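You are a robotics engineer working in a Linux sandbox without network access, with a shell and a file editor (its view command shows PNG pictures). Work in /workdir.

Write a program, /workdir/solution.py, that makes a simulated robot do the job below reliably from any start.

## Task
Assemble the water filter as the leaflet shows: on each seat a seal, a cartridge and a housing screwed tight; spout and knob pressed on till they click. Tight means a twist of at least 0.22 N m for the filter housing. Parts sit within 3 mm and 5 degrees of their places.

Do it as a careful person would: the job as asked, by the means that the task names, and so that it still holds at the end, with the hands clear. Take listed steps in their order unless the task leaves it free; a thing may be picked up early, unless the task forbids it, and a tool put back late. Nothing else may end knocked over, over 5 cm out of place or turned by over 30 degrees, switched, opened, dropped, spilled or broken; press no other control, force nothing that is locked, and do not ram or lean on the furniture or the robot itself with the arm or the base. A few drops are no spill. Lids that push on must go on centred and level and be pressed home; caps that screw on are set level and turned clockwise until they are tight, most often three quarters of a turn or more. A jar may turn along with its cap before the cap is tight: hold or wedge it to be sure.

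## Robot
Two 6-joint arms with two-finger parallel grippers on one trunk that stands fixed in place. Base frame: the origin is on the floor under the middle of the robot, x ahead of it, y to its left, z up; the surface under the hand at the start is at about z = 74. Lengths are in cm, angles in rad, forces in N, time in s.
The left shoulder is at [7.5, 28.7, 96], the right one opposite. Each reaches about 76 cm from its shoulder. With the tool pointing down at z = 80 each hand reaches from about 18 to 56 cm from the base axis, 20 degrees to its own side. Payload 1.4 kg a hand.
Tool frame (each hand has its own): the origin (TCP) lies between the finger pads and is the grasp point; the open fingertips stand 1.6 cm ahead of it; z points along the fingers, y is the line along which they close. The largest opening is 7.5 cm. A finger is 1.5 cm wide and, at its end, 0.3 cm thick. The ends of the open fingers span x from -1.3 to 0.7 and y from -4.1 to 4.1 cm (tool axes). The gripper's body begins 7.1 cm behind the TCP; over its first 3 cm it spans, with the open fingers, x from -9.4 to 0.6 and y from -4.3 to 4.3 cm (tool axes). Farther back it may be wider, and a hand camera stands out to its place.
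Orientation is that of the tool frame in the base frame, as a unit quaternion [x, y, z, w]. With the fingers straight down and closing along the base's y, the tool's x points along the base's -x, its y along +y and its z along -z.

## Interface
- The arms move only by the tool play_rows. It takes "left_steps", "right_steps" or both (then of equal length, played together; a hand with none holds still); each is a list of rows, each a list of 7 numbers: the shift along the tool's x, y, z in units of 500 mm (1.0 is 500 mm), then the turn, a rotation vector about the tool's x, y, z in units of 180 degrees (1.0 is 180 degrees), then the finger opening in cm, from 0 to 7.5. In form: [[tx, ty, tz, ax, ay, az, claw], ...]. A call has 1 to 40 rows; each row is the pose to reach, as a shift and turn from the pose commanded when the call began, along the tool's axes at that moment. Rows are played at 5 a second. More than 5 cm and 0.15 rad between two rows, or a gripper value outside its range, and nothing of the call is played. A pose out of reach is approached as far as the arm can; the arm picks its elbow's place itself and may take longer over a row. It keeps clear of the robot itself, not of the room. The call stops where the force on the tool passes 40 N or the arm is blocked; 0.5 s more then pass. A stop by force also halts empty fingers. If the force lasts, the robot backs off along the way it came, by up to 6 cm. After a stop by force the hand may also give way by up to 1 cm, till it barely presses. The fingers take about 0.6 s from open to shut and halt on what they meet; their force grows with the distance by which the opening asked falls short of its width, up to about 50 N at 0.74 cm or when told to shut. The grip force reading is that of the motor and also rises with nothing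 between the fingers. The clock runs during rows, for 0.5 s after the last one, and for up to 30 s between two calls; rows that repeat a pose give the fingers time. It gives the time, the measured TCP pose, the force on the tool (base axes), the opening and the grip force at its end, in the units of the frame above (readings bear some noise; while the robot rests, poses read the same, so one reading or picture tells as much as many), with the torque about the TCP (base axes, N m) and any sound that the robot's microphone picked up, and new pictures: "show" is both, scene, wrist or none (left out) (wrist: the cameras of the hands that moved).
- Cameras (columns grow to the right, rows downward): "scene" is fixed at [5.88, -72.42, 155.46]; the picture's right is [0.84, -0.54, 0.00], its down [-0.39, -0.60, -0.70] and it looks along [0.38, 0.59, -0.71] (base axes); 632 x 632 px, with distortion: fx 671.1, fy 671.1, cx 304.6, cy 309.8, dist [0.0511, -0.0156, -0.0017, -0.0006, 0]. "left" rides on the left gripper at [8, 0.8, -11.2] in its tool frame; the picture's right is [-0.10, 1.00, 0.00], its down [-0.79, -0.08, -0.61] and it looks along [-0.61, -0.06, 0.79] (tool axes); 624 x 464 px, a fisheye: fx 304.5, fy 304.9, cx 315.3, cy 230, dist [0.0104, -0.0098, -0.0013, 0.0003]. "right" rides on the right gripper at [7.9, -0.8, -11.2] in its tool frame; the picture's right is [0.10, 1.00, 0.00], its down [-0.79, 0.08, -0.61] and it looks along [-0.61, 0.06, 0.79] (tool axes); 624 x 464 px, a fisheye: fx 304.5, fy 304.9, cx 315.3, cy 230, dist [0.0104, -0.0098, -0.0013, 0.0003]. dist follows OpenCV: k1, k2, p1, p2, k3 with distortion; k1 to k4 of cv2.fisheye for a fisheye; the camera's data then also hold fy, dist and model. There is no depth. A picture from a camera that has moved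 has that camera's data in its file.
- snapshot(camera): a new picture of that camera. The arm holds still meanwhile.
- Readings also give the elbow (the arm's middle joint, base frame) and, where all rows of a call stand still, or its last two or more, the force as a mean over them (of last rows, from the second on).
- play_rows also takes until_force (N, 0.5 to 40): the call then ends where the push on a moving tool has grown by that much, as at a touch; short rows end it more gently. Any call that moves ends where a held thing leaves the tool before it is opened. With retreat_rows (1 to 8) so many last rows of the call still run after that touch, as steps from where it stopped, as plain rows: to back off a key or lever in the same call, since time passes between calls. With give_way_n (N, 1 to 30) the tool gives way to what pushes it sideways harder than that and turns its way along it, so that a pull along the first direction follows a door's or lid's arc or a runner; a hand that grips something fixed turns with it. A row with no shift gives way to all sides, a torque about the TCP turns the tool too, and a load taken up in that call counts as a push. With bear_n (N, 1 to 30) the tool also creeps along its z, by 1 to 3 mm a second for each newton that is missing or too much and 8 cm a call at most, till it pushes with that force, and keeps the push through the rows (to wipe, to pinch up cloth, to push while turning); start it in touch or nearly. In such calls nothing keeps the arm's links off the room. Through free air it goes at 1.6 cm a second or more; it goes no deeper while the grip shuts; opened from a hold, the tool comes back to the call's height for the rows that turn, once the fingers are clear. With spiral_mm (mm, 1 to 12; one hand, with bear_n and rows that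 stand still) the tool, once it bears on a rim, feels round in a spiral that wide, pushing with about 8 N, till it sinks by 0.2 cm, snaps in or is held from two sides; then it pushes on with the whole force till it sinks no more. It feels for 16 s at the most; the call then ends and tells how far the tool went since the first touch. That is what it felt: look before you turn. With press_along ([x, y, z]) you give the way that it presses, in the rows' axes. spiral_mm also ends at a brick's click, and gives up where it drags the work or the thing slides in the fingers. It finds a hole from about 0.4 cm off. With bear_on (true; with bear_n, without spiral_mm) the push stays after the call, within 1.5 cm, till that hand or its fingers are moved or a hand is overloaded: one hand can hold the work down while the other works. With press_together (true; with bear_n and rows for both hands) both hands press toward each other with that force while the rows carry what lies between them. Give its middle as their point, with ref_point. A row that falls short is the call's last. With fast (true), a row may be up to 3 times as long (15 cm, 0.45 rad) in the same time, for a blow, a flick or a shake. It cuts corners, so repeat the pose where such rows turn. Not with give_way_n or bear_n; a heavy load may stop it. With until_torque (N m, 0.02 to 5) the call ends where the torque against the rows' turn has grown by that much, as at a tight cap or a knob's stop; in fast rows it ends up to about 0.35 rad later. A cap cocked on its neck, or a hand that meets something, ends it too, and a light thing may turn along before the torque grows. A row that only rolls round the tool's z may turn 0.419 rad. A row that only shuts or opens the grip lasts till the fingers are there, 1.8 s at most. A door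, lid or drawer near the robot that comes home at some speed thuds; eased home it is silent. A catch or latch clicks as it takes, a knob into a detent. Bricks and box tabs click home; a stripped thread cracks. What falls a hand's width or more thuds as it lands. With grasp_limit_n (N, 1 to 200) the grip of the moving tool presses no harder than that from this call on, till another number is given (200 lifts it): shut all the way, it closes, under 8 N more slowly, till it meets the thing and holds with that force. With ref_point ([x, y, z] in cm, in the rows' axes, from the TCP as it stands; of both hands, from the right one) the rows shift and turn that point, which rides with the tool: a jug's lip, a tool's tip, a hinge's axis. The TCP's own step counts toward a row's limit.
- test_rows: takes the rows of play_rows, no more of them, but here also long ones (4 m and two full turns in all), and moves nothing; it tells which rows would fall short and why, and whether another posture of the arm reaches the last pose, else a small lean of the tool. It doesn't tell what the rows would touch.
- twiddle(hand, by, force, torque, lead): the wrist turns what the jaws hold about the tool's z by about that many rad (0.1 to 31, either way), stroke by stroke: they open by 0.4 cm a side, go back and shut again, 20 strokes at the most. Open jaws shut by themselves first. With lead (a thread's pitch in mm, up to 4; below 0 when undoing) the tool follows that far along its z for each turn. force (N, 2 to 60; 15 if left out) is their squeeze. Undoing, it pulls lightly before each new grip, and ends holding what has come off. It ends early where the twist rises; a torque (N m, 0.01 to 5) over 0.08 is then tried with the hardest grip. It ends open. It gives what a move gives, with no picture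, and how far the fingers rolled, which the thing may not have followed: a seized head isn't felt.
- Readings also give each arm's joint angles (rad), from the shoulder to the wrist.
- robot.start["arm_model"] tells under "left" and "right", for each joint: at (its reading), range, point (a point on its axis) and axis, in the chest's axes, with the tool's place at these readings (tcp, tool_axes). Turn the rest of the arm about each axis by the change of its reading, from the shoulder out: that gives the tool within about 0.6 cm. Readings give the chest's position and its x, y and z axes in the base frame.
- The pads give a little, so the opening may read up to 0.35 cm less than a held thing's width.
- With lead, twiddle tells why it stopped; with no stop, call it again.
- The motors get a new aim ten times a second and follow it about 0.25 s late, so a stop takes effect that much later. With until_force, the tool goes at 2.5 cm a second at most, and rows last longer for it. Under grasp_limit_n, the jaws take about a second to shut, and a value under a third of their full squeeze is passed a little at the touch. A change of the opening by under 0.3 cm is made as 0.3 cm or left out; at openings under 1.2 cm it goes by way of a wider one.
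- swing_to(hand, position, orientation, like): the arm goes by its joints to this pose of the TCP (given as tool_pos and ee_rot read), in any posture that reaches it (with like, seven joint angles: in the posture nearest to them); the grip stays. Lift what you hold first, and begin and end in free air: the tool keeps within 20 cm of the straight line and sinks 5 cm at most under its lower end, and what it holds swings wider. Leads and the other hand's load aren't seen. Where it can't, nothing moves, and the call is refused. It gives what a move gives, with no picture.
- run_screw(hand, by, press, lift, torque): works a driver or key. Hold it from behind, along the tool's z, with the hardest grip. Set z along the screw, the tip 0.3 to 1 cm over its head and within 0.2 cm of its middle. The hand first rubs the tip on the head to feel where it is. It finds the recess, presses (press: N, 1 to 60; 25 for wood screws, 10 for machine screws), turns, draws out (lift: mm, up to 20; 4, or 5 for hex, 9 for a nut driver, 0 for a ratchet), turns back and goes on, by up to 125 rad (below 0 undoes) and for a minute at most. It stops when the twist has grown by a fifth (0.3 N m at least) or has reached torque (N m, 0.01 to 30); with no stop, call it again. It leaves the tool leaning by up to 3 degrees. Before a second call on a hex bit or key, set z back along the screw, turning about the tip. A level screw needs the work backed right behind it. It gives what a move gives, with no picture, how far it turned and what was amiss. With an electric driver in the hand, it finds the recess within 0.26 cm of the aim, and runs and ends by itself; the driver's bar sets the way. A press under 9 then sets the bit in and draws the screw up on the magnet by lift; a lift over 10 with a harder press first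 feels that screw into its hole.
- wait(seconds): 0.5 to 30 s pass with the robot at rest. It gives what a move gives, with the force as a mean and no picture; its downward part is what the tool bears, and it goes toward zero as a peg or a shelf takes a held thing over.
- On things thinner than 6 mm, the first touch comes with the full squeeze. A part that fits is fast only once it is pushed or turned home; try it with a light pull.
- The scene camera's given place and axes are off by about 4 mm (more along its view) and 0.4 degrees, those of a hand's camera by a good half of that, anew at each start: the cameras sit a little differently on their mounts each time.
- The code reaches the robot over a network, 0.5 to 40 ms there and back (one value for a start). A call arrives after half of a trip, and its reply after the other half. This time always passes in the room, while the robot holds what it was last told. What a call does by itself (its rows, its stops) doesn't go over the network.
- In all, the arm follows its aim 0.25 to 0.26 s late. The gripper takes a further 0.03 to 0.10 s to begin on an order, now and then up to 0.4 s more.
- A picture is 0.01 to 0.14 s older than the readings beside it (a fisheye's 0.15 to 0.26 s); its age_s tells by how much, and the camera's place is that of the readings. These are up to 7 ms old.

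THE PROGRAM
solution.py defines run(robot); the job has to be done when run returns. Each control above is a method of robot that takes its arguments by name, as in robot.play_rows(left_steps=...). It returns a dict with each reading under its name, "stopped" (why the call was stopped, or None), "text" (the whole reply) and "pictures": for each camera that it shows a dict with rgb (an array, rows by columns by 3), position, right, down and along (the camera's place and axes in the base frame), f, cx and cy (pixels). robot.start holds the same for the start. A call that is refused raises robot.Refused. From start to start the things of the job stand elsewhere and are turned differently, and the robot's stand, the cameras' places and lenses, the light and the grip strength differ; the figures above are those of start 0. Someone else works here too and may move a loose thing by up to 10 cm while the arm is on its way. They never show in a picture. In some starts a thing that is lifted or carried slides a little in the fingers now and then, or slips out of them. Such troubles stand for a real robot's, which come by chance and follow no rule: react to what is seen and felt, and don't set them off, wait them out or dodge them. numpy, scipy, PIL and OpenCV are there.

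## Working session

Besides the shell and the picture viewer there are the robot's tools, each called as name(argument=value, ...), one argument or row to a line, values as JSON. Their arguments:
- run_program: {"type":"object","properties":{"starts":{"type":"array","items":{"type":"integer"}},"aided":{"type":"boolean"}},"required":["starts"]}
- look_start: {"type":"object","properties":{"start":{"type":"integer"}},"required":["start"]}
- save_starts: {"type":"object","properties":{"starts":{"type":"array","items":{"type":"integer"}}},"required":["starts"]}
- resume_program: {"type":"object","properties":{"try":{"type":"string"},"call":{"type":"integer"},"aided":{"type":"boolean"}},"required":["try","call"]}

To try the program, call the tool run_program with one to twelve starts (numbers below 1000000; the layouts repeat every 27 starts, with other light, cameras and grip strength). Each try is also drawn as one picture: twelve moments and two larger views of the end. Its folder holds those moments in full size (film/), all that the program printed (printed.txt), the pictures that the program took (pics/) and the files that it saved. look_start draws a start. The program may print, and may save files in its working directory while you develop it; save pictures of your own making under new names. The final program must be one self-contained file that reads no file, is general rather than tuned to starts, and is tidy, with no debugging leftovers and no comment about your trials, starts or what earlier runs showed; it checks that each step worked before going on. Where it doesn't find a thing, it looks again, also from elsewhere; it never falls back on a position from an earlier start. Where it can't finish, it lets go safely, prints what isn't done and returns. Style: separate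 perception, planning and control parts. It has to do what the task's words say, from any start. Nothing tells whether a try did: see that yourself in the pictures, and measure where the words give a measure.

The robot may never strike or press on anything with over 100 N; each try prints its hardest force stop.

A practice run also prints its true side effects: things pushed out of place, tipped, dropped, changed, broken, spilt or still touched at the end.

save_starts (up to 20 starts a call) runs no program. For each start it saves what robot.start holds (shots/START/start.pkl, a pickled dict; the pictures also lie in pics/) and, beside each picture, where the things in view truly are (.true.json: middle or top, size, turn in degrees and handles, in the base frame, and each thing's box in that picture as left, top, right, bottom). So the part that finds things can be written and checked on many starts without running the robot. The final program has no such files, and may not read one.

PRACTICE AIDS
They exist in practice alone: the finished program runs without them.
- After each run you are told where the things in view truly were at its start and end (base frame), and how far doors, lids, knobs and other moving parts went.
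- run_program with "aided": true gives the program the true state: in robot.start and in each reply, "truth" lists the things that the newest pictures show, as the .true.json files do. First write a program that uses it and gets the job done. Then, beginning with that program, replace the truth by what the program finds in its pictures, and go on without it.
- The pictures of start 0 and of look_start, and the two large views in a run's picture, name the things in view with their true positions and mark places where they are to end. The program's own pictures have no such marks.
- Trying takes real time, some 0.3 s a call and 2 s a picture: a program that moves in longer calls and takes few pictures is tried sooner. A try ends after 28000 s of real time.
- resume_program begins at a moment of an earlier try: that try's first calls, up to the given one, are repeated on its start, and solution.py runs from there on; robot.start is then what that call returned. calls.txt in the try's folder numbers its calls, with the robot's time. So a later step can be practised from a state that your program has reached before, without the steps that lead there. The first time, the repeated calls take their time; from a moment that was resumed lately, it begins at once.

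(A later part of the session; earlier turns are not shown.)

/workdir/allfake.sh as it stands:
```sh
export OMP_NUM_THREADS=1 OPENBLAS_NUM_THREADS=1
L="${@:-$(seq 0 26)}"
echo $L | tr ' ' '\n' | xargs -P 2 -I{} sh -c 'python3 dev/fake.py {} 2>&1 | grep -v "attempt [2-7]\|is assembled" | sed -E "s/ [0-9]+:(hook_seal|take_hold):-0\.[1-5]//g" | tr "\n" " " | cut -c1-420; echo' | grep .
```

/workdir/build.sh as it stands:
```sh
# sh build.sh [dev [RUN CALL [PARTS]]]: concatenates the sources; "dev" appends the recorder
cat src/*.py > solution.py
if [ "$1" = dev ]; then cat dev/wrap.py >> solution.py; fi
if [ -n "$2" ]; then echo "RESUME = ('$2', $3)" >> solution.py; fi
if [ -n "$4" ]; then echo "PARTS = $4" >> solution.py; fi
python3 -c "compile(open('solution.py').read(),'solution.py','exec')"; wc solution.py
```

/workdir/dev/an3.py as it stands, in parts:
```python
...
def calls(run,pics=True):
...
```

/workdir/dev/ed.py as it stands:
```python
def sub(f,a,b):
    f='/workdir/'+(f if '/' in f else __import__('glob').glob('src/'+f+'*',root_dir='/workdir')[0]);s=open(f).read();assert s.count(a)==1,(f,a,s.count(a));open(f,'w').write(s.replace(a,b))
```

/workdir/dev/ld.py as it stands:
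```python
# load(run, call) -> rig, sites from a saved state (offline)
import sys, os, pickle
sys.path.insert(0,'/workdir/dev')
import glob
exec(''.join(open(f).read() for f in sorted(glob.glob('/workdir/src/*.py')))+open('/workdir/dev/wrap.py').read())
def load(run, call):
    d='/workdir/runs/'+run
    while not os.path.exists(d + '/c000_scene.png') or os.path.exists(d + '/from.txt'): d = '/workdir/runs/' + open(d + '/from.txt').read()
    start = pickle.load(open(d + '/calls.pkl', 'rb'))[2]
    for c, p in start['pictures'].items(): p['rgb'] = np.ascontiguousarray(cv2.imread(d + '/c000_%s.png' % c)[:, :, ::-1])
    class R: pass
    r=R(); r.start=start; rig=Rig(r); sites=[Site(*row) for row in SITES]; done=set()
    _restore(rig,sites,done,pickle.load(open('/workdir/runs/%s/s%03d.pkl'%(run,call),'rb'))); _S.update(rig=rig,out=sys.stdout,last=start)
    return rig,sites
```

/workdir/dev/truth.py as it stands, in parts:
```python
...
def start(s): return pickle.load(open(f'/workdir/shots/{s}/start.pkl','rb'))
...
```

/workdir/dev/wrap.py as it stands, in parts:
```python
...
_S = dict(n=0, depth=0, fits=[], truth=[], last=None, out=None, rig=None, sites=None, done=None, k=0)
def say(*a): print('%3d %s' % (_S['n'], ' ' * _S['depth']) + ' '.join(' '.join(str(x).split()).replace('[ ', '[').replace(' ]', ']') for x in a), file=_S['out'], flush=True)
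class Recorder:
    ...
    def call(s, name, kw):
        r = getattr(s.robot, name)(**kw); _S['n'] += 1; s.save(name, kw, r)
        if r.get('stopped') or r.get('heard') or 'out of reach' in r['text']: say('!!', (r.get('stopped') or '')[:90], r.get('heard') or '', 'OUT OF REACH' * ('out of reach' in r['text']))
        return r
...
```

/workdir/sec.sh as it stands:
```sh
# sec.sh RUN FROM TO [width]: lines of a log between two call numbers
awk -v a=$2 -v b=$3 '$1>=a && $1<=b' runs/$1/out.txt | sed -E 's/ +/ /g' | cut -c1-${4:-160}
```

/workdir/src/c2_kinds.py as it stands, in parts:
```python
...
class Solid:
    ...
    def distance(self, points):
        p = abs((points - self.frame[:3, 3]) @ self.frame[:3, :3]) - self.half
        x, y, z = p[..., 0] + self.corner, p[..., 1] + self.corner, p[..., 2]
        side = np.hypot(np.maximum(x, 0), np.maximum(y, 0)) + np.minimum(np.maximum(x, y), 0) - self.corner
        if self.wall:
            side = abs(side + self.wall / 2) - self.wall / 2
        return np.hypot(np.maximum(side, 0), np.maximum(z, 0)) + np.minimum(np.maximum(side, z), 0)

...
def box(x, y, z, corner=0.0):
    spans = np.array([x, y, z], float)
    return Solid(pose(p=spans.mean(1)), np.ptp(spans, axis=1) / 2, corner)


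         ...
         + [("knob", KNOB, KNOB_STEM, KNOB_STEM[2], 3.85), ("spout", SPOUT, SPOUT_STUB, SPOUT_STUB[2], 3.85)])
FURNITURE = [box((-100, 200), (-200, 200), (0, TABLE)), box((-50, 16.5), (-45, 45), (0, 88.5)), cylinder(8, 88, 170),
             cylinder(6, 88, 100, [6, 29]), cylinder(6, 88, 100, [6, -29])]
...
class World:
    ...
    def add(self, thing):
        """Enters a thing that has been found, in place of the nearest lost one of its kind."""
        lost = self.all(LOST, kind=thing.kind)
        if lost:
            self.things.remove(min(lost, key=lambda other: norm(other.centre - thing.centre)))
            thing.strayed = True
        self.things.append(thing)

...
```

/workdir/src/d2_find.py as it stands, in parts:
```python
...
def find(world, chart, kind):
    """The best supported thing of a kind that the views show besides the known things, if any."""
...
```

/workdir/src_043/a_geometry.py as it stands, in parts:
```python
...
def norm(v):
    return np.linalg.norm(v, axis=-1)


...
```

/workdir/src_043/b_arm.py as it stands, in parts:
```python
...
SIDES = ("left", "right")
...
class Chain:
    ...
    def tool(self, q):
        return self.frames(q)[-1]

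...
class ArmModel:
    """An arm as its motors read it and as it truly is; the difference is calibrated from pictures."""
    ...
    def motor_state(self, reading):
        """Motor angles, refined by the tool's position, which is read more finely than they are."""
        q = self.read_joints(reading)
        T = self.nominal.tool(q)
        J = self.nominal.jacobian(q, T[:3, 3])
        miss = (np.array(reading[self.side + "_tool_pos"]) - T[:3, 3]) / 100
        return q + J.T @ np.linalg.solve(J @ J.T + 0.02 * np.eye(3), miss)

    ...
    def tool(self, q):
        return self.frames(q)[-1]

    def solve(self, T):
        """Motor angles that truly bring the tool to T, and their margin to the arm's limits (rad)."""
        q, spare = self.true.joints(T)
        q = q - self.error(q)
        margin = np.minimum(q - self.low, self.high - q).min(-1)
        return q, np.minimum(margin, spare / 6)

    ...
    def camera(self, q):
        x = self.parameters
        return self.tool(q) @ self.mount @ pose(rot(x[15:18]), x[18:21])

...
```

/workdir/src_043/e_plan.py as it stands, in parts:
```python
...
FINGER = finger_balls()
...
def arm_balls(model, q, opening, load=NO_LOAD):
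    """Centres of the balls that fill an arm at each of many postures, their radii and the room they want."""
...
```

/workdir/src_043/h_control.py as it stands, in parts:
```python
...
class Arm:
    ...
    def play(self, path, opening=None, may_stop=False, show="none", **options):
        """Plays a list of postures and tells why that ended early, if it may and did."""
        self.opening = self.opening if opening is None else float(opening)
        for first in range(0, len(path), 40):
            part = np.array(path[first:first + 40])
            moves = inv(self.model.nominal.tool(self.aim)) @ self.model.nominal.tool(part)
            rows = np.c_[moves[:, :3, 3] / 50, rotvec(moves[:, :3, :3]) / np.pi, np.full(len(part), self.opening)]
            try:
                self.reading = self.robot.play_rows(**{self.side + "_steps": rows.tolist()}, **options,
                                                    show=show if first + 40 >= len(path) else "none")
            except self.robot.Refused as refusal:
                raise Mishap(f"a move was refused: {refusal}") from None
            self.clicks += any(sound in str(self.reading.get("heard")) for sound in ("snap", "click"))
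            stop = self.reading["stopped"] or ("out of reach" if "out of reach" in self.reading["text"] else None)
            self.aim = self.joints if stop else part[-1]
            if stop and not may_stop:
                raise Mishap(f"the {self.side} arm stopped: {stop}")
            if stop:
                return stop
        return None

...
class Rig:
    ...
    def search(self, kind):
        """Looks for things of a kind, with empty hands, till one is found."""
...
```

```bash
cd /workdir; cat > /tmp/t2.py <<'E'
exec(open('/workdir/dev/ld.py').read())
rig,sites=load('043_start137',171)
f=open('/workdir/runs/043_start137/calls.pkl','rb');L=[]
while 1:
    try: L.append(pickle.load(f))
    except Exception: break
m=rig.models['right']
for n in (173,175,177):
    r=L[n][2]; t=r['text']; i=t.find('out of reach'); print(n,len(L[n][1]['right_steps']),t[max(0,i-150):i+250].replace('\n',' | ') if i>=0 else '')
    q=m.motor_state(r); print('  q',np.degrees(q).round(),'tool',m.tool(q)[:3,3],'cam',m.camera(q)[:3,3], 'margin',m.solve(m.tool(q))[1])
E
python3 /tmp/t2.py; grep -c "OUT OF REACH" runs/0[34]*/out.txt | grep -v ":0"; grep -n "def solve" -A34 src/b_arm.py
```

```text
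173 15 ning: 7.36 | right_grip_force: 0.0 | right_joint angles: [0.911, 0.648, 0.0, 2.033, 1.009, 1.873, -0.878] | right_elbow: [16.99, -15.81, 116.99] | right hand out of reach, approached as far as the arm can: row 8 (row 8: the arm would meet the robot's body; short by 0.6 cm and 0.035 rad) | right joints allow a turn about the tool's z of: [3.142, 0.0] | chest position: [0.0, 0.01, 96.0] | chest axes: [[1.0, 0.0, 
  q [ 52.  37.  26. -32. -17.  50.] tool [ 25.11 -19.79  80.96] cam [ 29.36 -18.81  93.83] margin 0.5267571195777174
175 14 opening: 7.36 | right_grip_force: 0.1 | right_joint angles: [0.901, 0.576, 0.0, 2.051, 0.97, 1.785, -0.923] | right_elbow: [16.19, -17.2, 118.1] | right hand out of reach, approached as far as the arm can: row 7 (row 7: the arm would meet the robot's body; short by 0.4 cm and 0.017 rad) | right joints allow a turn about the tool's z of: [3.142, 0.0] | chest position: [0.0, 0.01, 96.0] | chest axes: [[1.0, 0.0, 
  q [ 52.  33.  27. -34. -12.  53.] tool [ 24.87 -18.57  81.05] cam [ 29.45 -19.26  93.83] margin 0.5654304725522357
177 13 
  q [ 45.  26.  34. -39.  -9.  60.] tool [ 25.31 -20.93  81.24] cam [ 30.13 -23.29  93.72] margin 0.6536393610257537
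runs/030_start29/out.txt:2
runs/034_start101/out.txt:4
runs/034_start103/out.txt:1
runs/034_start110/out.txt:1
runs/036_start105/out.txt:1
runs/041_start126/out.txt:1
runs/043_start137/out.txt:2
runs/043_start144/out.txt:1
112:    def solve(self, T):
113-        """Motor angles that truly bring the tool to T, and their margin to the arm's limits (rad)."""
114-        q, spare = self.true.joints(T)
115-        q = q - self.error(q)
116-        margin = np.minimum(q - self.low, self.high - q).min(-1)
117-        return q, np.minimum(margin, spare / 6)
118-
119-    def pushing(self, q, force, point):
120-        """The aim for the motors that makes the soft arm push on a point that it holds or touches."""
121-        point = point + (self.nominal.tool(q) - self.tool(q))[..., :3, 3]
122-        return q + force @ self.nominal.jacobian(q, point) / STIFFNESS
123-
124-    def camera(self, q):
125-        x = self.parameters
126-        return self.tool(q) @ self.mount @ pose(rot(x[15:18]), x[18:21])
127-
128-    def misses(self, base):
129-        """How far each sighting puts the filter base from where it is, measured by that sighting's noise."""
130-        if not self.sightings:
131-            return np.zeros((0, 6))
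132-        q, seen, weight = map(np.array, zip(*self.sightings))
133-        seen = self.camera(q) @ seen
134-        e = np.c_[rotvec(seen[:, :3, :3] @ base[:3, :3].T), seen[:, :3, 3] - base[:3, 3]]
135-        return (weight @ e[..., None])[..., 0]
136-
137-
138-def camera_pose(picture):
139-    u, _, v = np.linalg.svd(np.c_[picture["right"], picture["down"], picture["along"]])
140-    return pose(u @ v, picture["position"])
```

```bash
cd /workdir; cat > /tmp/t3.py <<'E'
exec(open('/workdir/dev/ld.py').read())
import re
for run in ('030_start29','034_start101','034_start103','034_start110','036_start105','041_start126','043_start137','043_start144'):
    f=open('/workdir/runs/%s/calls.pkl'%run,'rb');L=[]
    while 1:
        try: L.append(pickle.load(f))
        except Exception: break
    ms={s:ArmModel(L[0][2],s) for s in SIDES}
    for n,(name,kw,r) in enumerate(L):
        t=r.get('text','')
        if 'out of reach' in t:
            side='left' if 'left_steps' in kw else 'right'; m=ms[side]; q=m.motor_state(r)
            P,R,room=arm_balls(m,q[None],np.array([r[side+'_opening']]))
            d=np.array([s.distance(P[0])-R for s in FURNITURE[1:]]); k,i=np.unravel_index(d.argmin(),d.shape)
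            print(run,n,len(kw[side+'_steps']),re.search(r'\(row[^)]*\)',t).group(0)[:95],'| %.1f solid %d ball %d'%(d.min(),k,i-2*len(FINGER)),P[0][i].round(),m.tool(q)[:3,3].round())
E
python3 /tmp/t3.py
```

```text
030_start29 151 12 (row 4: the arm would meet the robot's body; short by 1.2 cm and 0.0 rad) | 0.3 solid 0 ball -36 [ 18. -13.  80.] [ 25. -21.  77.]
030_start29 157 12 (row 3: the arm would meet the robot's body; short by 0.6 cm and 0.0 rad) | 0.3 solid 0 ball -36 [ 18. -12.  80.] [ 24. -20.  78.]
034_start101 376 31 (row 12: the arm would meet the robot's body; short by 0.9 cm and 0.035 rad) | 8.7 solid 0 ball 26 [ 25. -24.  99.] [ 44. -22.  85.]
034_start101 377 37 (row 11: the arm would meet the robot's body; short by 0.5 cm and 0.017 rad) | 8.8 solid 0 ball 26 [ 25. -24.  99.] [ 44. -22.  85.]
034_start101 390 31 (row 12: the arm would meet the robot's body; short by 0.9 cm and 0.035 rad) | 8.9 solid 3 ball 25 [ 24. -24. 104.] [ 44. -22.  85.]
034_start101 391 37 (row 11: the arm would meet the robot's body; short by 0.7 cm and 0.017 rad) | 8.8 solid 0 ball 26 [ 25. -24.  99.] [ 44. -22.  85.]
034_start103 424 2 (row 1: the arm can't take that pose from this posture; short by 0.0 cm and 0.07 rad) | 16.4 solid 1 ball 23 [ 27.   8. 113.] [54. -7. 85.]
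034_start110 173 15 (row 7: the arm would meet the robot's body; short by 0.3 cm and 0.035 rad) | 0.3 solid 0 ball -36 [ 18. -11.  82.] [ 25. -19.  80.]
036_start105 241 17 (row 8: the arm would meet the robot's body; short by 0.3 cm and 0.052 rad) | 0.7 solid 0 ball -36 [ 18. -15.  82.] [ 28. -19.  81.]
041_start126 478 2 (row 1: the arm can't take that pose from this posture; short by 0.0 cm and 0.105 rad) | 23.7 solid 3 ball 23 [ 35. -17. 112.] [66. -8. 85.]
043_start137 173 15 (row 8: the arm would meet the robot's body; short by 0.6 cm and 0.035 rad) | 0.4 solid 0 ball -36 [ 18. -11.  82.] [ 25. -19.  80.]
043_start137 175 14 (row 7: the arm would meet the robot's body; short by 0.4 cm and 0.017 rad) | 0.4 solid 0 ball -36 [18. -9. 83.] [ 25. -18.  80.]
043_start144 399 2 (row 1: the arm is stretched; short by 0.0 cm and 0.07 rad) | 9.6 solid 1 ball 23 [ 21.  -2. 106.] [ 47. -22.  86.]
```

```bash
cd /workdir; python3 - <<'E'
exec(open('/workdir/dev/ed.py').read())
sub('c2','box((-50, 16.5), (-45, 45), (0, 88.5))','box((-50, 17.4), (-45, 45), (0, 88.5))')
E
sh build.sh dev 043_start143 22 3
```

```text
  2900  18156 140813 solution.py
```

resume_program(
  try="043_start143",
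  call=22,
)

```text
start 143: the program ran to its end; ended at 219 s after 47 calls; force stops 0; side effects: wf housing0 on the floor; picture: runs/044_start143/film.png
truly, at the start (base frame, cm): water filter base middle [60.9, -1.4, 77.3], turned 86.0 degrees; sealing ring middle [44.6, 5.0, 75.8], turned -98.0 degrees; white sediment cartridge middle [63.8, 32.4, 77.8], turned -100.0 degrees; sealing ring middle [43.4, -3.4, 75.8], turned -98.0 degrees; black carbon cartridge middle [68.8, 24.2, 77.8], turned 56.0 degrees; sealing ring middle [42.0, -11.5, 75.8], turned -98.0 degrees; orange mineral cartridge middle [48.5, 28.1, 77.8], turned 30.0 degrees; filter housing middle [77.2, -15.7, 76.8], turned 170.0 degrees; filter housing middle [44.2, -49.1, 76.8], turned 135.0 degrees; filter housing middle [48.0, -39.4, 76.8], turned 156.0 degrees; swivel spout middle [43.6, -21.9, 75.9], turned 167.0 degrees; tap knob middle [55.7, 25.3, 74.9], turned -71.0 degrees
truly, at the end (base frame, cm): water filter base middle [60.9, -1.4, 77.3], turned 86.0 degrees; sealing ring middle [60.2, -12.0, 77.8], turned 169.0 degrees; white sediment cartridge middle [63.8, 32.4, 77.8], turned -100.0 degrees; sealing ring middle [60.8, -3.2, 77.8], turned -91.0 degrees; black carbon cartridge middle [68.8, 24.2, 77.8], turned 56.0 degrees; sealing ring middle [61.5, 5.7, 77.8], turned -111.0 degrees; orange mineral cartridge middle [48.5, 28.1, 77.8], turned 30.0 degrees; filter housing middle [12.3, -63.9, 2.8], turned -91.0 degrees; filter housing middle [44.2, -49.1, 76.8], turned 135.0 degrees; filter housing middle [48.0, -39.4, 76.8], turned 156.0 degrees; swivel spout middle [43.7, -21.9, 75.8], turned 166.0 degrees; tap knob middle [55.7, 25.3,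 74.9], turned -71.0 degrees; seal rest middle [43.5, -3.4, 74.8], turned -99.0 degrees; spout holder middle [66.5, -34.0, 75.5], turned -90.0 degrees; leaflet middle [94.9, -5.6, 87.3], turned -90.0 degrees
seal on seat 3, attempt 1: the left arm stopped: stopped in row 8 (left hand): the held thing left the tool; the commanded pose is now the measured one
```

```bash
cd /workdir; sh sec.sh 044_start143 29 46 150 | grep -v "fit_held"; cat dev/fake.py | head -60
```

```text
 29 plan_leg left 0.0 [42.52 -11.62 80.] lean38 o1.3 -> site lean35 
 30 sight_base [0.08 0.09 0.02] 0.5 0.96/0.72 0.96/0.74 held at [6.18 6.22 13.16] tilt [-2. -5.] 
 30 sight_base [0.08 0.09 0.02] 0.5 0.96/0.72 0.96/0.74 held at [6.18 6.22 13.16] tilt [-2. -5.] 
 30 put_on t110
 31 !! stopped in row 8 (left hand): the held thing left the tool; the commanded pose is now the 
 31 MISHAP the left arm stopped: stopped in row 8 (left hand): the held thing left the tool; the commanded pose is now the measured one
 31 -- settle_seal t113
 32 sight_base [0.07 0.16 0.01] 0.6 0.90/0.96 0.94/0.90 
 32 fit_seated [-0.59 0.17 3.93] tilt [-18. 9.] yaw 164 0.96/0.90 0.95/0.90 0.97/0.89 
 32 plan_touch push 0.9 [-0.49 -0.87 0.] lean38 
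 35 slide 1 lag [-0.24 -0.21 0.01] F [0.3 0.1 1.] 
 36 press 4 N clicks 0 
 37 slide 1 lag [-0.14 0.2 -0.32] F [-1.7 0.7 0.1] 
 39 sight_base [0.07 0.17 0.01] 0.6 0.92/0.97 0.97/0.90 
 39 fit_seated [0.02 -0.11 2.96] tilt [0. 0.] yaw 0 0.90/0.67 0.95/0.64 0.95/0.64 
 39 ===== seal on seat 1 t133 cpu3
 39 plan_leg right 0.4 [44.7 5.61 75.74] lean30 o1.3 -> site lean30 
 39 plan_leg right 0.5 [43.47 -3.02 75.74] lean29 o1.3 -> site lean30 
 42 sight_base [0.3 0.37 -0.16] 0.8 0.92/0.65 0.98/0.59 
 42 pick_up t143
 42 follow seal [0.17 0.31 0.06] 1.00/1.00 
 43 follow seal [0.03 0.02 0.07] 1.00/0.99 
 45 shut w0.48 of 0.47 
 46 plan_leg right 0.0 [44.82 6.03 79.56] lean29 o1.3 -> site lean30 
# kinematic stand-in with perfect perception: tests the logic and the planning on a layout
import sys,os,io,time
exec(open('/workdir/dev/an3.py').read());exec(open('/workdir/dev/worlds.py').read())
class Fake:
    offline=1
    class Refused(Exception): pass
    def __init__(s,n):
        s.start=start(n);s.m={k:ArmModel(s.start,k) for k in SIDES};s.T={k:s.m[k].nominal.tool(s.m[k].motor_state(s.start)) for k in s.m};s.r=dict(s.start);s.t=0;s.calls=s.pics=0;s.turn=0;s.hits=[];s.least=9
    def snapshot(s,**kw): s.pics+=1;return dict(text='',pictures=s.r['pictures'])
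    def play_rows(s,**kw):
        r=dict(s.r,stopped=None,heard=None);s.calls+=1;s.pics+=kw.get('show')=='wrist'
        for k in s.m:
            if k+'_steps' in kw:
                rows=np.array(kw[k+'_steps']);assert 1<=len(rows)<=40 and 0<=rows[:,6].min() and rows[:,6].max()<=7.5
                D=pose(rot(rows[:,3:6]*np.pi),rows[:,:3]*50);P=np.concatenate([np.eye(4)[None],D]);E=inv(P[:-1])@P[1:]
                assert norm(E[:,:3,3]).max()<5 and norm(rotvec(E[:,:3,:3])).max()<.15,(norm(E[:,:3,3]).max(),norm(rotvec(E[:,:3,:3])).max())
                m=s.m[k];Q=m.nominal.joints(s.T[k]@D)[0];s.T[k]=s.T[k]@D[-1];a=np.zeros(7);a[m.used]=Q[-1]*m.sign+m.zero;arm=_S['rig'].arms[k];w=_S['rig'].world
                o=rows[-1,6] or ((arm.held_width or 0) if 'grasp_limit_n' in kw or s.r[k+'_opening']==arm.held_width else 0)
                who=[f.function for f in __import__('inspect').stack(0)[:14]] if 0 else []
                f=sys._getframe()
                while f: who.append(f.f_code.co_name);f=f.f_back
                if w.base and 'press' not in who:
                    pts,rad,_=arm_balls(arm.model,Q,o,arm.load_balls if 'travel' in who else NO_LOAD);c=clearance(pts,rad,_S['rig'].obstacles(arm) if 'travel' in who or 'park' in who else [x for x in w.solids(arm.load,*[t for t in w.things if t is not w.base and norm(t.centre-arm.tool[:3,3])<9])]).min(1)
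                    if c.min()<(.3 if 'travel' in who or 'park' in who else -.1): s.hits.append('%d:%s:%.1f'%(s.calls,[x for x in who if x in('travel','park','take_hold','let_go','turn_once','slip_over_peg','set_on_neck','confirm_spout','settle_seal','hook_seal','set_down','pick_up','screw_tight','press_home','fit')][0],c.min()))
                tw=0
                if 'until_torque' in kw: s.turn+=gap(P[0],P[-1])[1] if len(P)<3 else norm(rotvec(E[:,:3,:3])).sum()
                if s.turn>6*np.pi: tw=.6;s.turn=0
                if 'press' in who: r['heard']='snap'
                r[k+'_ft_torque']=[0,0,tw];r[k+'_joint angles']=list(a);r[k+'_tool_pos']=list(s.T[k][:3,3]);r[k+'_opening']=o;s.t+=.2*len(rows)+.5
        r['time']=s.t;s.r=r;return r
class V: pass
def _view(s,name,p,r):
    v=V();v.side=name
    if name in SIDES: m=s.models[name];v.joints=m.motor_state(r);v.tool=m.tool(v.joints);v.eye=m.camera(v.joints)[:3,3];v.cover=lambda h:0
    return v
Eyes.view=_view
follow=follow_spout=lambda w,v,t:t.pose
triangulate=lambda w,v:None
hook_heading=lambda v,s,e:e
review=lambda w,v:False
sight_base=lambda w,v,k=None:w.base.pose
fit_held=lambda w,v,t,g:g
def fit_seated(w,v,s,b):
    T=inv(w.base.pose)@s.thing.pose
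    if s.kind is HOUSING and getattr(s,'seen',0): T[2,3]=3.6
    s.seen=1;return T
def _sv(rig):
    rig.tour();w=world_from_truth(N);rig.world.__dict__.update(w.__dict__)
Rig.survey=_sv;Rig.search=lambda r,k:0
exec(compile(open('/workdir/dev/wrap.py').read(),'wrap.py','exec'))
os.makedirs('/tmp/fake',exist_ok=True)
for N in map(int,sys.argv[1:]):
    _S.update(n=0,depth=0,out=open('/tmp/fake/%d.txt'%N,'w'));R=Fake(N);t0=time.process_time();run(R);print('layout',N,'t%.0f calls %d pics %d cpu %.0f'%(R.t,R.calls,R.pics,time.process_time()-t0),*R.hits,flush=True)
```

```bash
cd /workdir; cat > /tmp/t4.py <<'E'
import pickle,numpy as np
for run,n in (('027_start1',39),('030_start32',474),('034_start105',331),('034_start108',329),('034_start110',332),('036_start106',248),('036_start108',88),('041_start122',124),('043_start143',31)):
    f=open('/workdir/runs/%s/calls.pkl'%run,'rb');L=[pickle.load(f) for _ in range(n+1)]
    side='left' if 'left_steps' in L[n][1] else 'right'
    g=max(i for i in range(n) if 'grasp_limit_n' in L[i][1])
    print(run,'calls since grip',n-g,'t %.1f'%(L[n][2]['time']-L[g][2]['time']),'rows',len(L[n][1][side+'_steps']),L[n][2]['stopped'][:17],'rise %.1f'%(L[n][2][side+'_tool_pos'][2]-L[g][2][side+'_tool_pos'][2]),'way %.0f'%np.linalg.norm(np.subtract(L[n][2][side+'_tool_pos'],L[g][2][side+'_tool_pos'])[:2]),'squeeze',L[g][1]['grasp_limit_n'],'w',L[n][2][side+'_opening'],L[n-1][2][side+'_opening'])
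E
python3 /tmp/t4.py
```

```text
027_start1 calls since grip 2 t 5.0 rows 23 stopped in row 6  rise 11.8 way 1 squeeze 12 w 0.08 0.32
030_start32 calls since grip 2 t 4.5 rows 28 stopped in row 5  rise 12.6 way 0 squeeze 200 w 0.0 0.79
034_start105 calls since grip 6 t 19.6 rows 11 stopped in row 4  rise 8.4 way 21 squeeze 200 w 0.0 0.65
034_start108 calls since grip 2 t 5.6 rows 23 stopped in row 5  rise 17.8 way 4 squeeze 200 w 0.0 0.78
034_start110 calls since grip 4 t 15.6 rows 15 stopped in row 8  rise -0.1 way 33 squeeze 200 w 0.0 0.76
036_start106 calls since grip 1 t 2.5 rows 12 stopped in row 7  rise 4.1 way 0 squeeze 30.0 w 2.11 5.51
036_start108 calls since grip 1 t 3.0 rows 12 stopped in row 7  rise 4.2 way 0 squeeze 30.0 w 0.08 3.7
041_start122 calls since grip 2 t 6.0 rows 34 stopped in row 6  rise 12.9 way 1 squeeze 30.0 w 0.57 5.52
043_start143 calls since grip 3 t 9.3 rows 14 stopped in row 6  rise 7.3 way 27 squeeze 12 w 0.0 0.36
```

```bash
cd /workdir; cat > dev/drop.py <<'E'
# fault injection for practice: lets go of carried parts
_R = dict(rng=None, left=None, seen=set())
def _play(s, **kw):
    rig = _S['rig']; side = 'left' if 'left_steps' in kw else 'right'; key = side + '_steps'
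    if _R['rng'] is None: _R['rng'] = np.random.default_rng(int(abs(s.start['left_tool_pos'][0]) * 1000 + s.start['pictures']['scene']['rgb'].sum() % 1000))
    rng = _R['rng']
    if 'grasp_limit_n' in kw:
        _R['left'] = None
        if _S.get('picking') and _S['k'] not in _R['seen'] and _S['k']:
            _R['seen'].add(_S['k'])
            if rng.random() < 0.75: _R['left'] = int(rng.choice([1, 2, 3], p=[.3, .45, .25]))
    elif _R['left'] and rig.arms[side].load:
        _R['left'] -= 1
        if not _R['left']:
            rows = kw[key][:int(rng.integers(4, 9))]; w = min(rig.arms[side].held_width + 1.3, 7.5)
            rows = [r[:6] + [w if i == len(rows) - 1 else r[6]] for i, r in enumerate(rows)]; last = rows[-1][:6]
            r = s.call('play_rows', {key: rows + [last + [w]] * 3, 'show': 'none'})
            r = dict(s.call('play_rows', {key: [[0] * 6 + [0]] * 3, 'show': 'none'}))
            a = rig.arms[side]; say('DROP', a.load.kind.name, (a.model.tool(a.model.motor_state(r)) @ a.grip)[:3, 3], 'w', r[side + '_opening'])
            r['stopped'] = 'the held thing left the tool'; return r
    return s.call('play_rows', kw)
Recorder.play_rows = _play
E
timeout 570 sh allfake.sh 2>&1 | sed -E 's/[0-9]+:let_go:-0.1//g' | cut -c1-110 | tail -32
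```

```text
layout 1 t1015 calls 340 pics 106 cpu 10   294:take_hold:-0.8 
layout 0 t1142 calls 383 pics 124 cpu 21  242:set_on_neck:-0.6 
layout 2 t1057 calls 339 pics 118 cpu 19    283:travel:-2.2 
layout 3 t1123 calls 410 pics 113 cpu 14 49:hook_seal:-0.6 
layout 4 t1145 calls 377 pics 128 cpu 25   323:set_down:-0.1 
layout 5 t1167 calls 402 pics 128 cpu 23 348:set_down:-0.1 
layout 6 t1052 calls 340 pics 113 cpu 12    
layout 7 t1183 calls 396 pics 133 cpu 20 31:set_down:-0.1  
layout 8 t1122 calls 401 pics 117 cpu 15 
layout 10 t1043 calls 353 pics 113 cpu 14  299:set_down:-0.2 
layout 9 t1059 calls 344 pics 116 cpu 22    
layout 11 t1123 calls 384 pics 122 cpu 14  319:set_down:-0.2 
layout 12 t1083 calls 341 pics 118 cpu 15    
layout 13 t1043 calls 348 pics 113 cpu 15    293:set_down:-0.6 294:let_go:-0.3 
layout 14 t1039 calls 327 pics 116 cpu 15    
layout 16 t1046 calls 339 pics 118 cpu 12    284:set_down:-0.1 
layout 15 t1100 calls 351 pics 123 cpu 21    
layout 17 t1073 calls 357 pics 116 cpu 16   
layout 18 t1158 calls 413 pics 115 cpu 12 
layout 19 t1054 calls 326 pics 118 cpu 14    271:set_down:-0.1 
layout 20 t994 calls 326 pics 106 cpu 16    
layout 21 t1049 calls 346 pics 116 cpu 14    
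layout 22 t1128 calls 378 pics 123 cpu 17 320:set_down:-0.3 
layout 23 t1028 calls 361 pics 110 cpu 13 328:set_down:-0.1 
layout 24 t998 calls 333 pics 106 cpu 9    
layout 25 t1011 calls 353 pics 105 cpu 13  319:set_down:-0.4 
layout 26 t1068 calls 343 pics 121 cpu 24    216:set_down:-0.1 
```

```bash
cd /workdir; rm -rf src_045; cp -r src src_045; sh build.sh dev; cat dev/drop.py >> solution.py; python3 -c "compile(open('solution.py').read(),'s','exec')"
```

```text
  2898  18149 140773 solution.py
```

run_program(
  starts=[121,125,128,134,136,140],
  aided=true,
)

```text
start 121: the program ran to its end; ended at 1475 s after 446 calls; force stops 0; side effects: none; picture: runs/045_start121/film.png
truly, at the start (base frame, cm): water filter base middle [47.7, 2.6, 77.3], turned -94.0 degrees; sealing ring middle [28.3, 8.2, 75.8], turned -87.0 degrees; white sediment cartridge middle [35.4, 32.0, 77.8], turned -50.0 degrees; sealing ring middle [28.7, -0.3, 75.8], turned -87.0 degrees; black carbon cartridge middle [37.0, 17.7, 77.8], turned -162.0 degrees; sealing ring middle [29.2, -8.8, 75.8], turned -87.0 degrees; orange mineral cartridge middle [60.8, -1.0, 77.8], turned 108.0 degrees; filter housing middle [31.6, -21.8, 76.8], turned -82.0 degrees; filter housing middle [44.7, -27.0, 76.8], turned 46.0 degrees; filter housing middle [30.4, -35.6, 76.8], turned -3.0 degrees; swivel spout middle [68.2, -24.7, 75.1], turned -29.0 degrees; tap knob middle [40.1, 25.6, 74.9], turned -14.0 degrees; seal rest middle [28.7, -0.3, 74.8], turned -87.0 degrees; spout holder middle [61.6, -23.3, 75.5], turned -107.0 degrees
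truly, at the end (base frame, cm): water filter base middle [47.7, 2.6, 77.3], turned -94.0 degrees; sealing ring middle [47.8, 4.2, 77.8], turned -136.0 degrees; white sediment cartridge middle [48.4, 13.0, 82.9], turned -136.0 degrees; sealing ring middle [47.1, -4.5, 77.8], turned 179.0 degrees; black carbon cartridge middle [47.8, 4.2, 82.9], turned -164.0 degrees; sealing ring middle [48.5, 13.0, 77.8], turned -83.0 degrees; orange mineral cartridge middle [47.1, -4.5, 82.9], turned 39.0 degrees; filter housing middle [48.5, 13.0, 83.1], turned -134.0 degrees; filter housing middle [47.2, -4.5, 83.1], turned -176.0 degrees; filter housing middle [47.8, 4.3, 83.1], turned 135.0 degrees; swivel spout middle [48.6, -14.6, 86.2], turned -95.0 degrees; tap knob middle [43.6, -11.7, 79.2], turned -24.0 degrees
seal on seat 1, attempt 1: the left arm stopped: the held thing left the tool
seal on seat 2, attempt 1: the left arm stopped: the held thing left the tool
white cartridge, attempt 1: the left arm stopped: the held thing left the tool
white cartridge, attempt 2: the white cartridge does not go on
housing on seat 1, attempt 1: the right arm stopped: the held thing left the tool
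spout, attempt 1: the right arm stopped: the held thing left the tool
The water filter is assembled.

start 125: the program ran to its end; ended at 2080 s after 630 calls; force stops 0; side effects: none; picture: runs/045_start125/film.png
truly, at the start (base frame, cm): water filter base middle [53.2, 7.5, 77.3], turned -99.0 degrees; sealing ring middle [31.3, 3.8, 75.8], turned -65.0 degrees; white sediment cartridge middle [29.3, 30.7, 77.8], turned 38.0 degrees; sealing ring middle [34.9, -3.9, 75.8], turned -65.0 degrees; black carbon cartridge middle [44.5, 49.5, 77.8], turned -155.0 degrees; sealing ring middle [38.4, -11.6, 75.8], turned -65.0 degrees; orange mineral cartridge middle [49.1, 33.8, 77.8], turned -131.0 degrees; filter housing middle [40.7, -33.2, 76.8], turned 60.0 degrees; filter housing middle [27.9, -23.9, 76.8], turned 173.0 degrees; filter housing middle [29.2, -40.3, 76.8], turned -80.0 degrees; swivel spout middle [52.3, -34.8, 75.6], turned -36.0 degrees; tap knob middle [31.7, 13.6, 74.9], turned -32.0 degrees; seal rest middle [34.9, -3.9, 74.8], turned -65.0 degrees; spout holder middle [52.5, -28.7, 75.5], turned -73.0 degrees
truly, at the end (base frame, cm): 
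seal on seat 3, attempt 1: the right arm stopped: the held thing left the tool
white cartridge, attempt 1: the left arm stopped: the held thing left the tool
housing on seat 2, attempt 1: the right arm stopped: the held thing left the tool
housing on seat 2, attempt 2: the housing is not to be seen on its site
housing on seat 2, attempt 3: the housing is not to be seen on its site
housing on seat 2, attempt 4: the housing is not to be seen on its site
housing on seat 2, attempt 5: the housing is not to be seen on its site
housing on seat 2, attempt 6: the housing is not to be seen on its site
housing on seat 2, attempt 7: the housing is not to be seen on its site
housing on seat 3, attempt 1: the right arm stopped: the held thing left the tool
knob, attempt 1: the right arm stopped: the held thing left the tool
knob, attempt 2: the knob does not go on
spout, attempt 1: the right arm stopped: the held thing left the tool
Not done: housing on seat 2

start 128: the program ran to its end; ended at 2397 s after 682 calls; force stops 1, the hardest at 40 N; side effects: none; picture: runs/045_start128/film.png
truly, at the start (base frame, cm): water filter base middle [44.7, -7.7, 77.3], turned -96.0 degrees; sealing ring middle [28.0, 5.2, 75.8], turned -98.0 degrees; white sediment cartridge middle [56.4, 6.7, 77.8], turned -98.0 degrees; sealing ring middle [26.9, -3.2, 75.8], turned -98.0 degrees; black carbon cartridge middle [44.1, 17.2, 77.8], turned -55.0 degrees; sealing ring middle [25.7, -11.7, 75.8], turned -98.0 degrees; orange mineral cartridge middle [32.1, 16.8, 77.8], turned 73.0 degrees; filter housing middle [40.7, -33.3, 76.8], turned -15.0 degrees; filter housing middle [29.9, -37.1, 76.8], turned 86.0 degrees; filter housing middle [28.2, -23.6,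 76.8], turned 91.0 degrees; swivel spout middle [48.1, -43.9, 75.0], turned 32.0 degrees; tap knob middle [25.0, 37.3, 74.9], turned 134.0 degrees; seal rest middle [26.9, -3.2, 74.8], turned -98.0 degrees; spout holder middle [55.1, -38.4, 75.5], turned -103.0 degrees; leaflet middle [71.7, -8.1, 87.3], turned -88.0 degrees
truly, at the end (base frame, cm): water filter base middle [44.7, -7.7, 77.3], turned -97.0 degrees; sealing ring middle [44.9, -6.0, 77.8], turned 152.0 degrees; white sediment cartridge middle [45.9, 2.7, 82.9], turned -63.0 degrees; sealing ring middle [43.9, -14.7, 77.8], turned 132.0 degrees; black carbon cartridge middle [44.9, -6.0, 82.9], turned 62.0 degrees; sealing ring middle [46.0, 2.8, 77.8], turned -90.0 degrees; orange mineral cartridge middle [43.9, -14.8, 82.9], turned -108.0 degrees; filter housing middle [43.9, -14.7, 83.1], turned -20.0 degrees; filter housing middle [45.9, 2.7, 83.1], turned 177.0 degrees; filter housing middle [44.9, -6.0, 83.1], turned 126.0 degrees; swivel spout middle [44.9, -24.8, 86.2], turned -98.0 degrees; tap knob middle [40.1, -21.8, 79.2], turned -36.0 degrees; spout holder middle [55.1, -38.4, 75.5], turned -103.0 degrees
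seal on seat 3, attempt 1: the right arm stopped: the held thing left the tool
seal on seat 1, attempt 1: the left arm stopped: the held thing left the tool
seal on seat 2, attempt 1: the right arm stopped: the held thing left the tool
seal on seat 2, attempt 2: the left arm stopped: stopped in row 7 (left hand): the force on the tool passed its limit at 40 N (the readings are from after the stop); the commanded pose is now the measured one
orange cartridge, attempt 1: the right arm stopped: the held thing left the tool
orange cartridge, attempt 2: the orange cartridge does not go on
black cartridge, attempt 1: the left arm stopped: the held thing left the tool
white cartridge, attempt 1: the left arm stopped: the held thing left the tool
white cartridge, attempt 2: the white cartridge has left its site
white cartridge, attempt 3: the white cartridge does not go on
housing on seat 2, attempt 1: the right arm stopped: the held thing left the tool
housing on seat 1, attempt 1: the right arm stopped: the held thing left the tool
housing on seat 3, attempt 1: the right arm stopped: the held thing left the tool
knob, attempt 1: the left arm stopped: the held thing left the tool
knob, attempt 2: the knob does not go on
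spout, attempt 1: the right arm stopped: the held thing left the tool
The water filter is assembled.

start 134: the program ran to its end; ended at 1509 s after 455 calls; force stops 0; side effects: none; picture: runs/045_start134/film.png
truly, at the start (base frame, cm): water filter base middle [43.0, 6.0, 77.3], turned -90.0 degrees; sealing ring middle [30.0, 12.0, 75.8], turned -97.0 degrees; white sediment cartridge middle [36.2, 37.8, 77.8], turned 153.0 degrees; sealing ring middle [29.0, 3.5, 75.8], turned -97.0 degrees; black carbon cartridge middle [54.1, 6.3, 77.8], turned -126.0 degrees; sealing ring middle [28.0, -4.9, 75.8], turned -97.0 degrees; orange mineral cartridge middle [58.1, 25.1, 77.8], turned 101.0 degrees; filter housing middle [34.1, -19.1, 76.8], turned 164.0 degrees; filter housing middle [55.1, -12.3, 76.8], turned -116.0 degrees; filter housing middle [31.2, -31.0, 76.8], turned -151.0 degrees; swivel spout middle [52.3, -25.0, 75.4], turned -170.0 degrees; tap knob middle [34.6, 28.8, 74.9], turned -85.0 degrees; seal rest middle [29.0, 3.5, 74.8], turned -97.0 degrees; spout holder middle [48.6, -26.5, 75.5], turned -97.0 degrees
truly, at the end (base frame, cm): water filter base middle [43.0, 6.0, 77.3], turned -90.0 degrees; sealing ring middle [43.0, -1.1, 77.8], turned 171.0 degrees; white sediment cartridge middle [42.9, 16.5, 82.9], turned 79.0 degrees; sealing ring middle [43.0, 16.6, 77.8], turned -105.0 degrees; black carbon cartridge middle [42.9, 7.6, 82.9], turned 148.0 degrees; sealing ring middle [43.0, 7.6, 77.8], turned -121.0 degrees; orange mineral cartridge middle [42.9, -1.1, 82.9], turned -134.0 degrees; filter housing middle [43.0, 16.5, 83.1], turned 23.0 degrees; filter housing middle [43.0, 7.7, 83.1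], turned 173.0 degrees; filter housing middle [43.0, -1.1, 83.1], turned 162.0 degrees; swivel spout middle [45.2, -11.0, 86.2], turned -90.0 degrees; tap knob middle [40.0, -8.5, 79.2], turned 160.0 degrees; spout holder middle [48.6, -26.5, 75.5], turned -97.0 degrees
seal on seat 1, attempt 1: the left arm stopped: the held thing left the tool
seal on seat 2, attempt 1: the left arm stopped: the held thing left the tool
orange cartridge, attempt 1: the left arm stopped: the held thing left the tool
black cartridge, attempt 1: the left arm stopped: the held thing left the tool
white cartridge, attempt 1: the white cartridge is not where it was
white cartridge, attempt 2: the left arm stopped: the held thing left the tool
housing on seat 1, attempt 1: the left arm stopped: the held thing left the tool
housing on seat 3, attempt 1: the right arm stopped: the held thing left the tool
knob, attempt 1: the left arm stopped: the held thing left the tool
spout, attempt 1: the right arm stopped: the held thing left the tool
The water filter is assembled.

start 136: the program ran to its end; ended at 2456 s after 736 calls; force stops 0; side effects: wf housing1 on the floor; picture: runs/045_start136/film.png
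truly, at the start (base frame, cm): water filter base middle [53.0, -3.1, 77.3], turned -84.0 degrees; sealing ring middle [35.7, 8.7, 75.8], turned -86.0 degrees; white sediment cartridge middle [44.7, 19.1, 77.8], turned -84.0 degrees; sealing ring middle [36.3, 0.2, 75.8], turned -86.0 degrees; black carbon cartridge middle [61.0, 34.9, 77.8], turned 63.0 degrees; sealing ring middle [36.9, -8.3, 75.8], turned -86.0 degrees; orange mineral cartridge middle [53.2, 35.5, 77.8], turned -62.0 degrees; filter housing middle [38.4, -21.2, 76.8], turned 120.0 degrees; filter housing middle [42.2, -37.0, 76.8], turned -97.0 degrees; filter housing middle [51.6, -41.1, 76.8], turned -91.0 degrees; swivel spout middle [69.2, -17.2, 75.0], turned 9.0 degrees; tap knob middle [42.2, 30.3, 74.9], turned 116.0 degrees; seal rest middle [36.3, 0.2, 74.8], turned -86.0 degrees; spout holder middle [61.5, -34.0, 75.5], turned -90.0 degrees
truly, at the end (base frame, cm): water filter base middle [52.8, -3.2, 77.3], turned -84.0 degrees; sealing ring middle [52.7, -1.5, 77.8], turned -143.0 degrees; white sediment cartridge middle [51.7, 7.2, 82.9], turned 31.0 degrees; sealing ring middle [51.8, 7.2, 77.8], turned -25.0 degrees; black carbon cartridge middle [55.1, 3.5, 80.2], turned -75.0 degrees; sealing ring middle [53.5, -10.4, 77.8], turned -112.0 degrees; orange mineral cartridge middle [53.5, -10.3, 82.9], turned 17.0 degrees; filter housing middle [53.5, -10.3, 83.1], turned 173.0 degrees; filter housing middle [41.4, 43.7, 2.8], turned 75.0 degrees; filter housing middle [51.6, -41.1, 76.8], turned -91.0 degrees; swivel spout middle [56.7, -19.9, 86.2], turned -82.0 degrees; tap knob middle [51.2, -17.9, 79.2], turned 39.0 degrees; spout holder middle [61.5, -34.0, 75.5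], turned -90.0 degrees
seal on seat 3, attempt 1: the right arm stopped: the held thing left the tool
seal on seat 1, attempt 1: the left arm stopped: the held thing left the tool
seal on seat 2, attempt 1: the right arm stopped: the held thing left the tool
orange cartridge, attempt 1: the left arm stopped: the held thing left the tool
orange cartridge, attempt 2: the orange cartridge does not go on
black cartridge, attempt 1: the left arm stopped: the held thing left the tool
black cartridge, attempt 2: the black cartridge is not to be seen on its site
black cartridge, attempt 3: the black cartridge is not to be seen on its site
black cartridge, attempt 4: the black cartridge is not to be seen on its site
black cartridge, attempt 5: the black cartridge is not to be seen on its site
black cartridge, attempt 6: the black cartridge is not to be seen on its site
black cartridge, attempt 7: the black cartridge is not to be seen on its site
white cartridge, attempt 1: the left arm stopped: the held thing left the tool
housing on seat 1, attempt 1: the right arm stopped: the held thing left the tool
housing on seat 1, attempt 2: the housing is not to be seen on its site
housing on seat 1, attempt 3: the housing is not to be seen on its site
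housing on seat 1, attempt 4: the housing is not to be seen on its site
housing on seat 1, attempt 5: the housing is not to be seen on its site
housing on seat 1, attempt 6: the housing is not to be seen on its site
housing on seat 1, attempt 7: the housing is not to be seen on its site
spout, attempt 1: the right arm stopped: the held thing left the tool
Not done: black cartridge, housing on seat 1, housing on seat 2

start 140: the program ran to its end; ended at 2573 s after 751 calls; force stops 0; side effects: none; picture: runs/045_start140/film.png
truly, at the start (base frame, cm): water filter base middle [58.0, 1.0, 77.3], turned -90.0 degrees; sealing ring middle [47.0, 6.4, 75.8], turned -89.0 degrees; white sediment cartridge middle [69.4, 21.6, 77.8], turned 72.0 degrees; sealing ring middle [47.1, -2.1, 75.8], turned -89.0 degrees; black carbon cartridge middle [49.7, 24.4, 77.8], turned 63.0 degrees; sealing ring middle [47.3, -10.6, 75.8], turned -89.0 degrees; orange mineral cartridge middle [42.4, 24.0, 77.8], turned 6.0 degrees; filter housing middle [39.6, -28.2, 76.8], turned 153.0 degrees; filter housing middle [54.8, -26.4, 76.8], turned -50.0 degrees; filter housing middle [71.1, -9.4, 76.8], turned -14.0 degrees; swivel spout middle [50.5, -43.4, 75.0], turned -112.0 degrees; tap knob middle [48.4, 37.8, 74.9], turned 26.0 degrees; seal rest middle [47.1, -2.1, 74.8], turned -89.0 degrees; spout holder middle [66.5, -29.0, 75.5], turned -90.0 degrees
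truly, at the end (base frame, cm): water filter base middle [57.8, 0.9, 77.3], turned -91.0 degrees; sealing ring middle [49.4, 4.9, 75.5], turned -109.0 degrees; white sediment cartridge middle [58.0, 11.4, 82.9], turned -164.0 degrees; sealing ring middle [58.0, 11.5, 77.8], turned -156.0 degrees; black carbon cartridge middle [57.9, 2.6, 82.9], turned 177.0 degrees; sealing ring middle [57.8, 2.5, 77.8], turned -136.0 degrees; orange mineral cartridge middle [57.7, -6.2, 82.9], turned 146.0 degrees; filter housing middle [57.8, 2.6, 83.1], turned 180.0 degrees; filter housing middle [58.0, 11.4, 83.1], turned 83.0 degrees; filter housing middle [71.1, -9.4, 76.8], turned -14.0 degrees; swivel spout middle [59.8, -16.1, 86.2], turned -90.0 degrees; tap knob middle [54.6, -13.5, 79.2], turned 159.0 degrees
seal on seat 1, attempt 1: the left arm stopped: the held thing left the tool
seal on seat 2, attempt 1: the left arm stopped: the held thing left the tool
seal on seat 3, attempt 1: no seal was found within reach
seal on seat 3, attempt 2: no seal was found within reach
seal on seat 3, attempt 3: no seal was found within reach
seal on seat 3, attempt 4: no seal was found within reach
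seal on seat 3, attempt 5: no seal was found within reach
seal on seat 3, attempt 6: no seal was found within reach
seal on seat 3, attempt 7: no seal was found within reach
orange cartridge, attempt 1: the left arm stopped: the held thing left the tool
orange cartridge, attempt 2: the orange cartridge does not go on
black cartridge, attempt 1: the left arm stopped: the held thing left the tool
white cartridge, attempt 1: the left arm stopped: the held thing left the tool
white cartridge, attempt 2: the white cartridge does not go on
housing on seat 1, attempt 1: the right arm stopped: the held thing left the tool
housing on seat 1, attempt 2: the housing is not where it was
knob, attempt 1: the left arm stopped: the held thing left the tool
knob, attempt 2: the knob has left its site
knob, attempt 3: the knob does not go on
spout, attempt 1: the right arm stopped: the held thing left the tool
Not done: seal on seat 3, housing on seat 3
```

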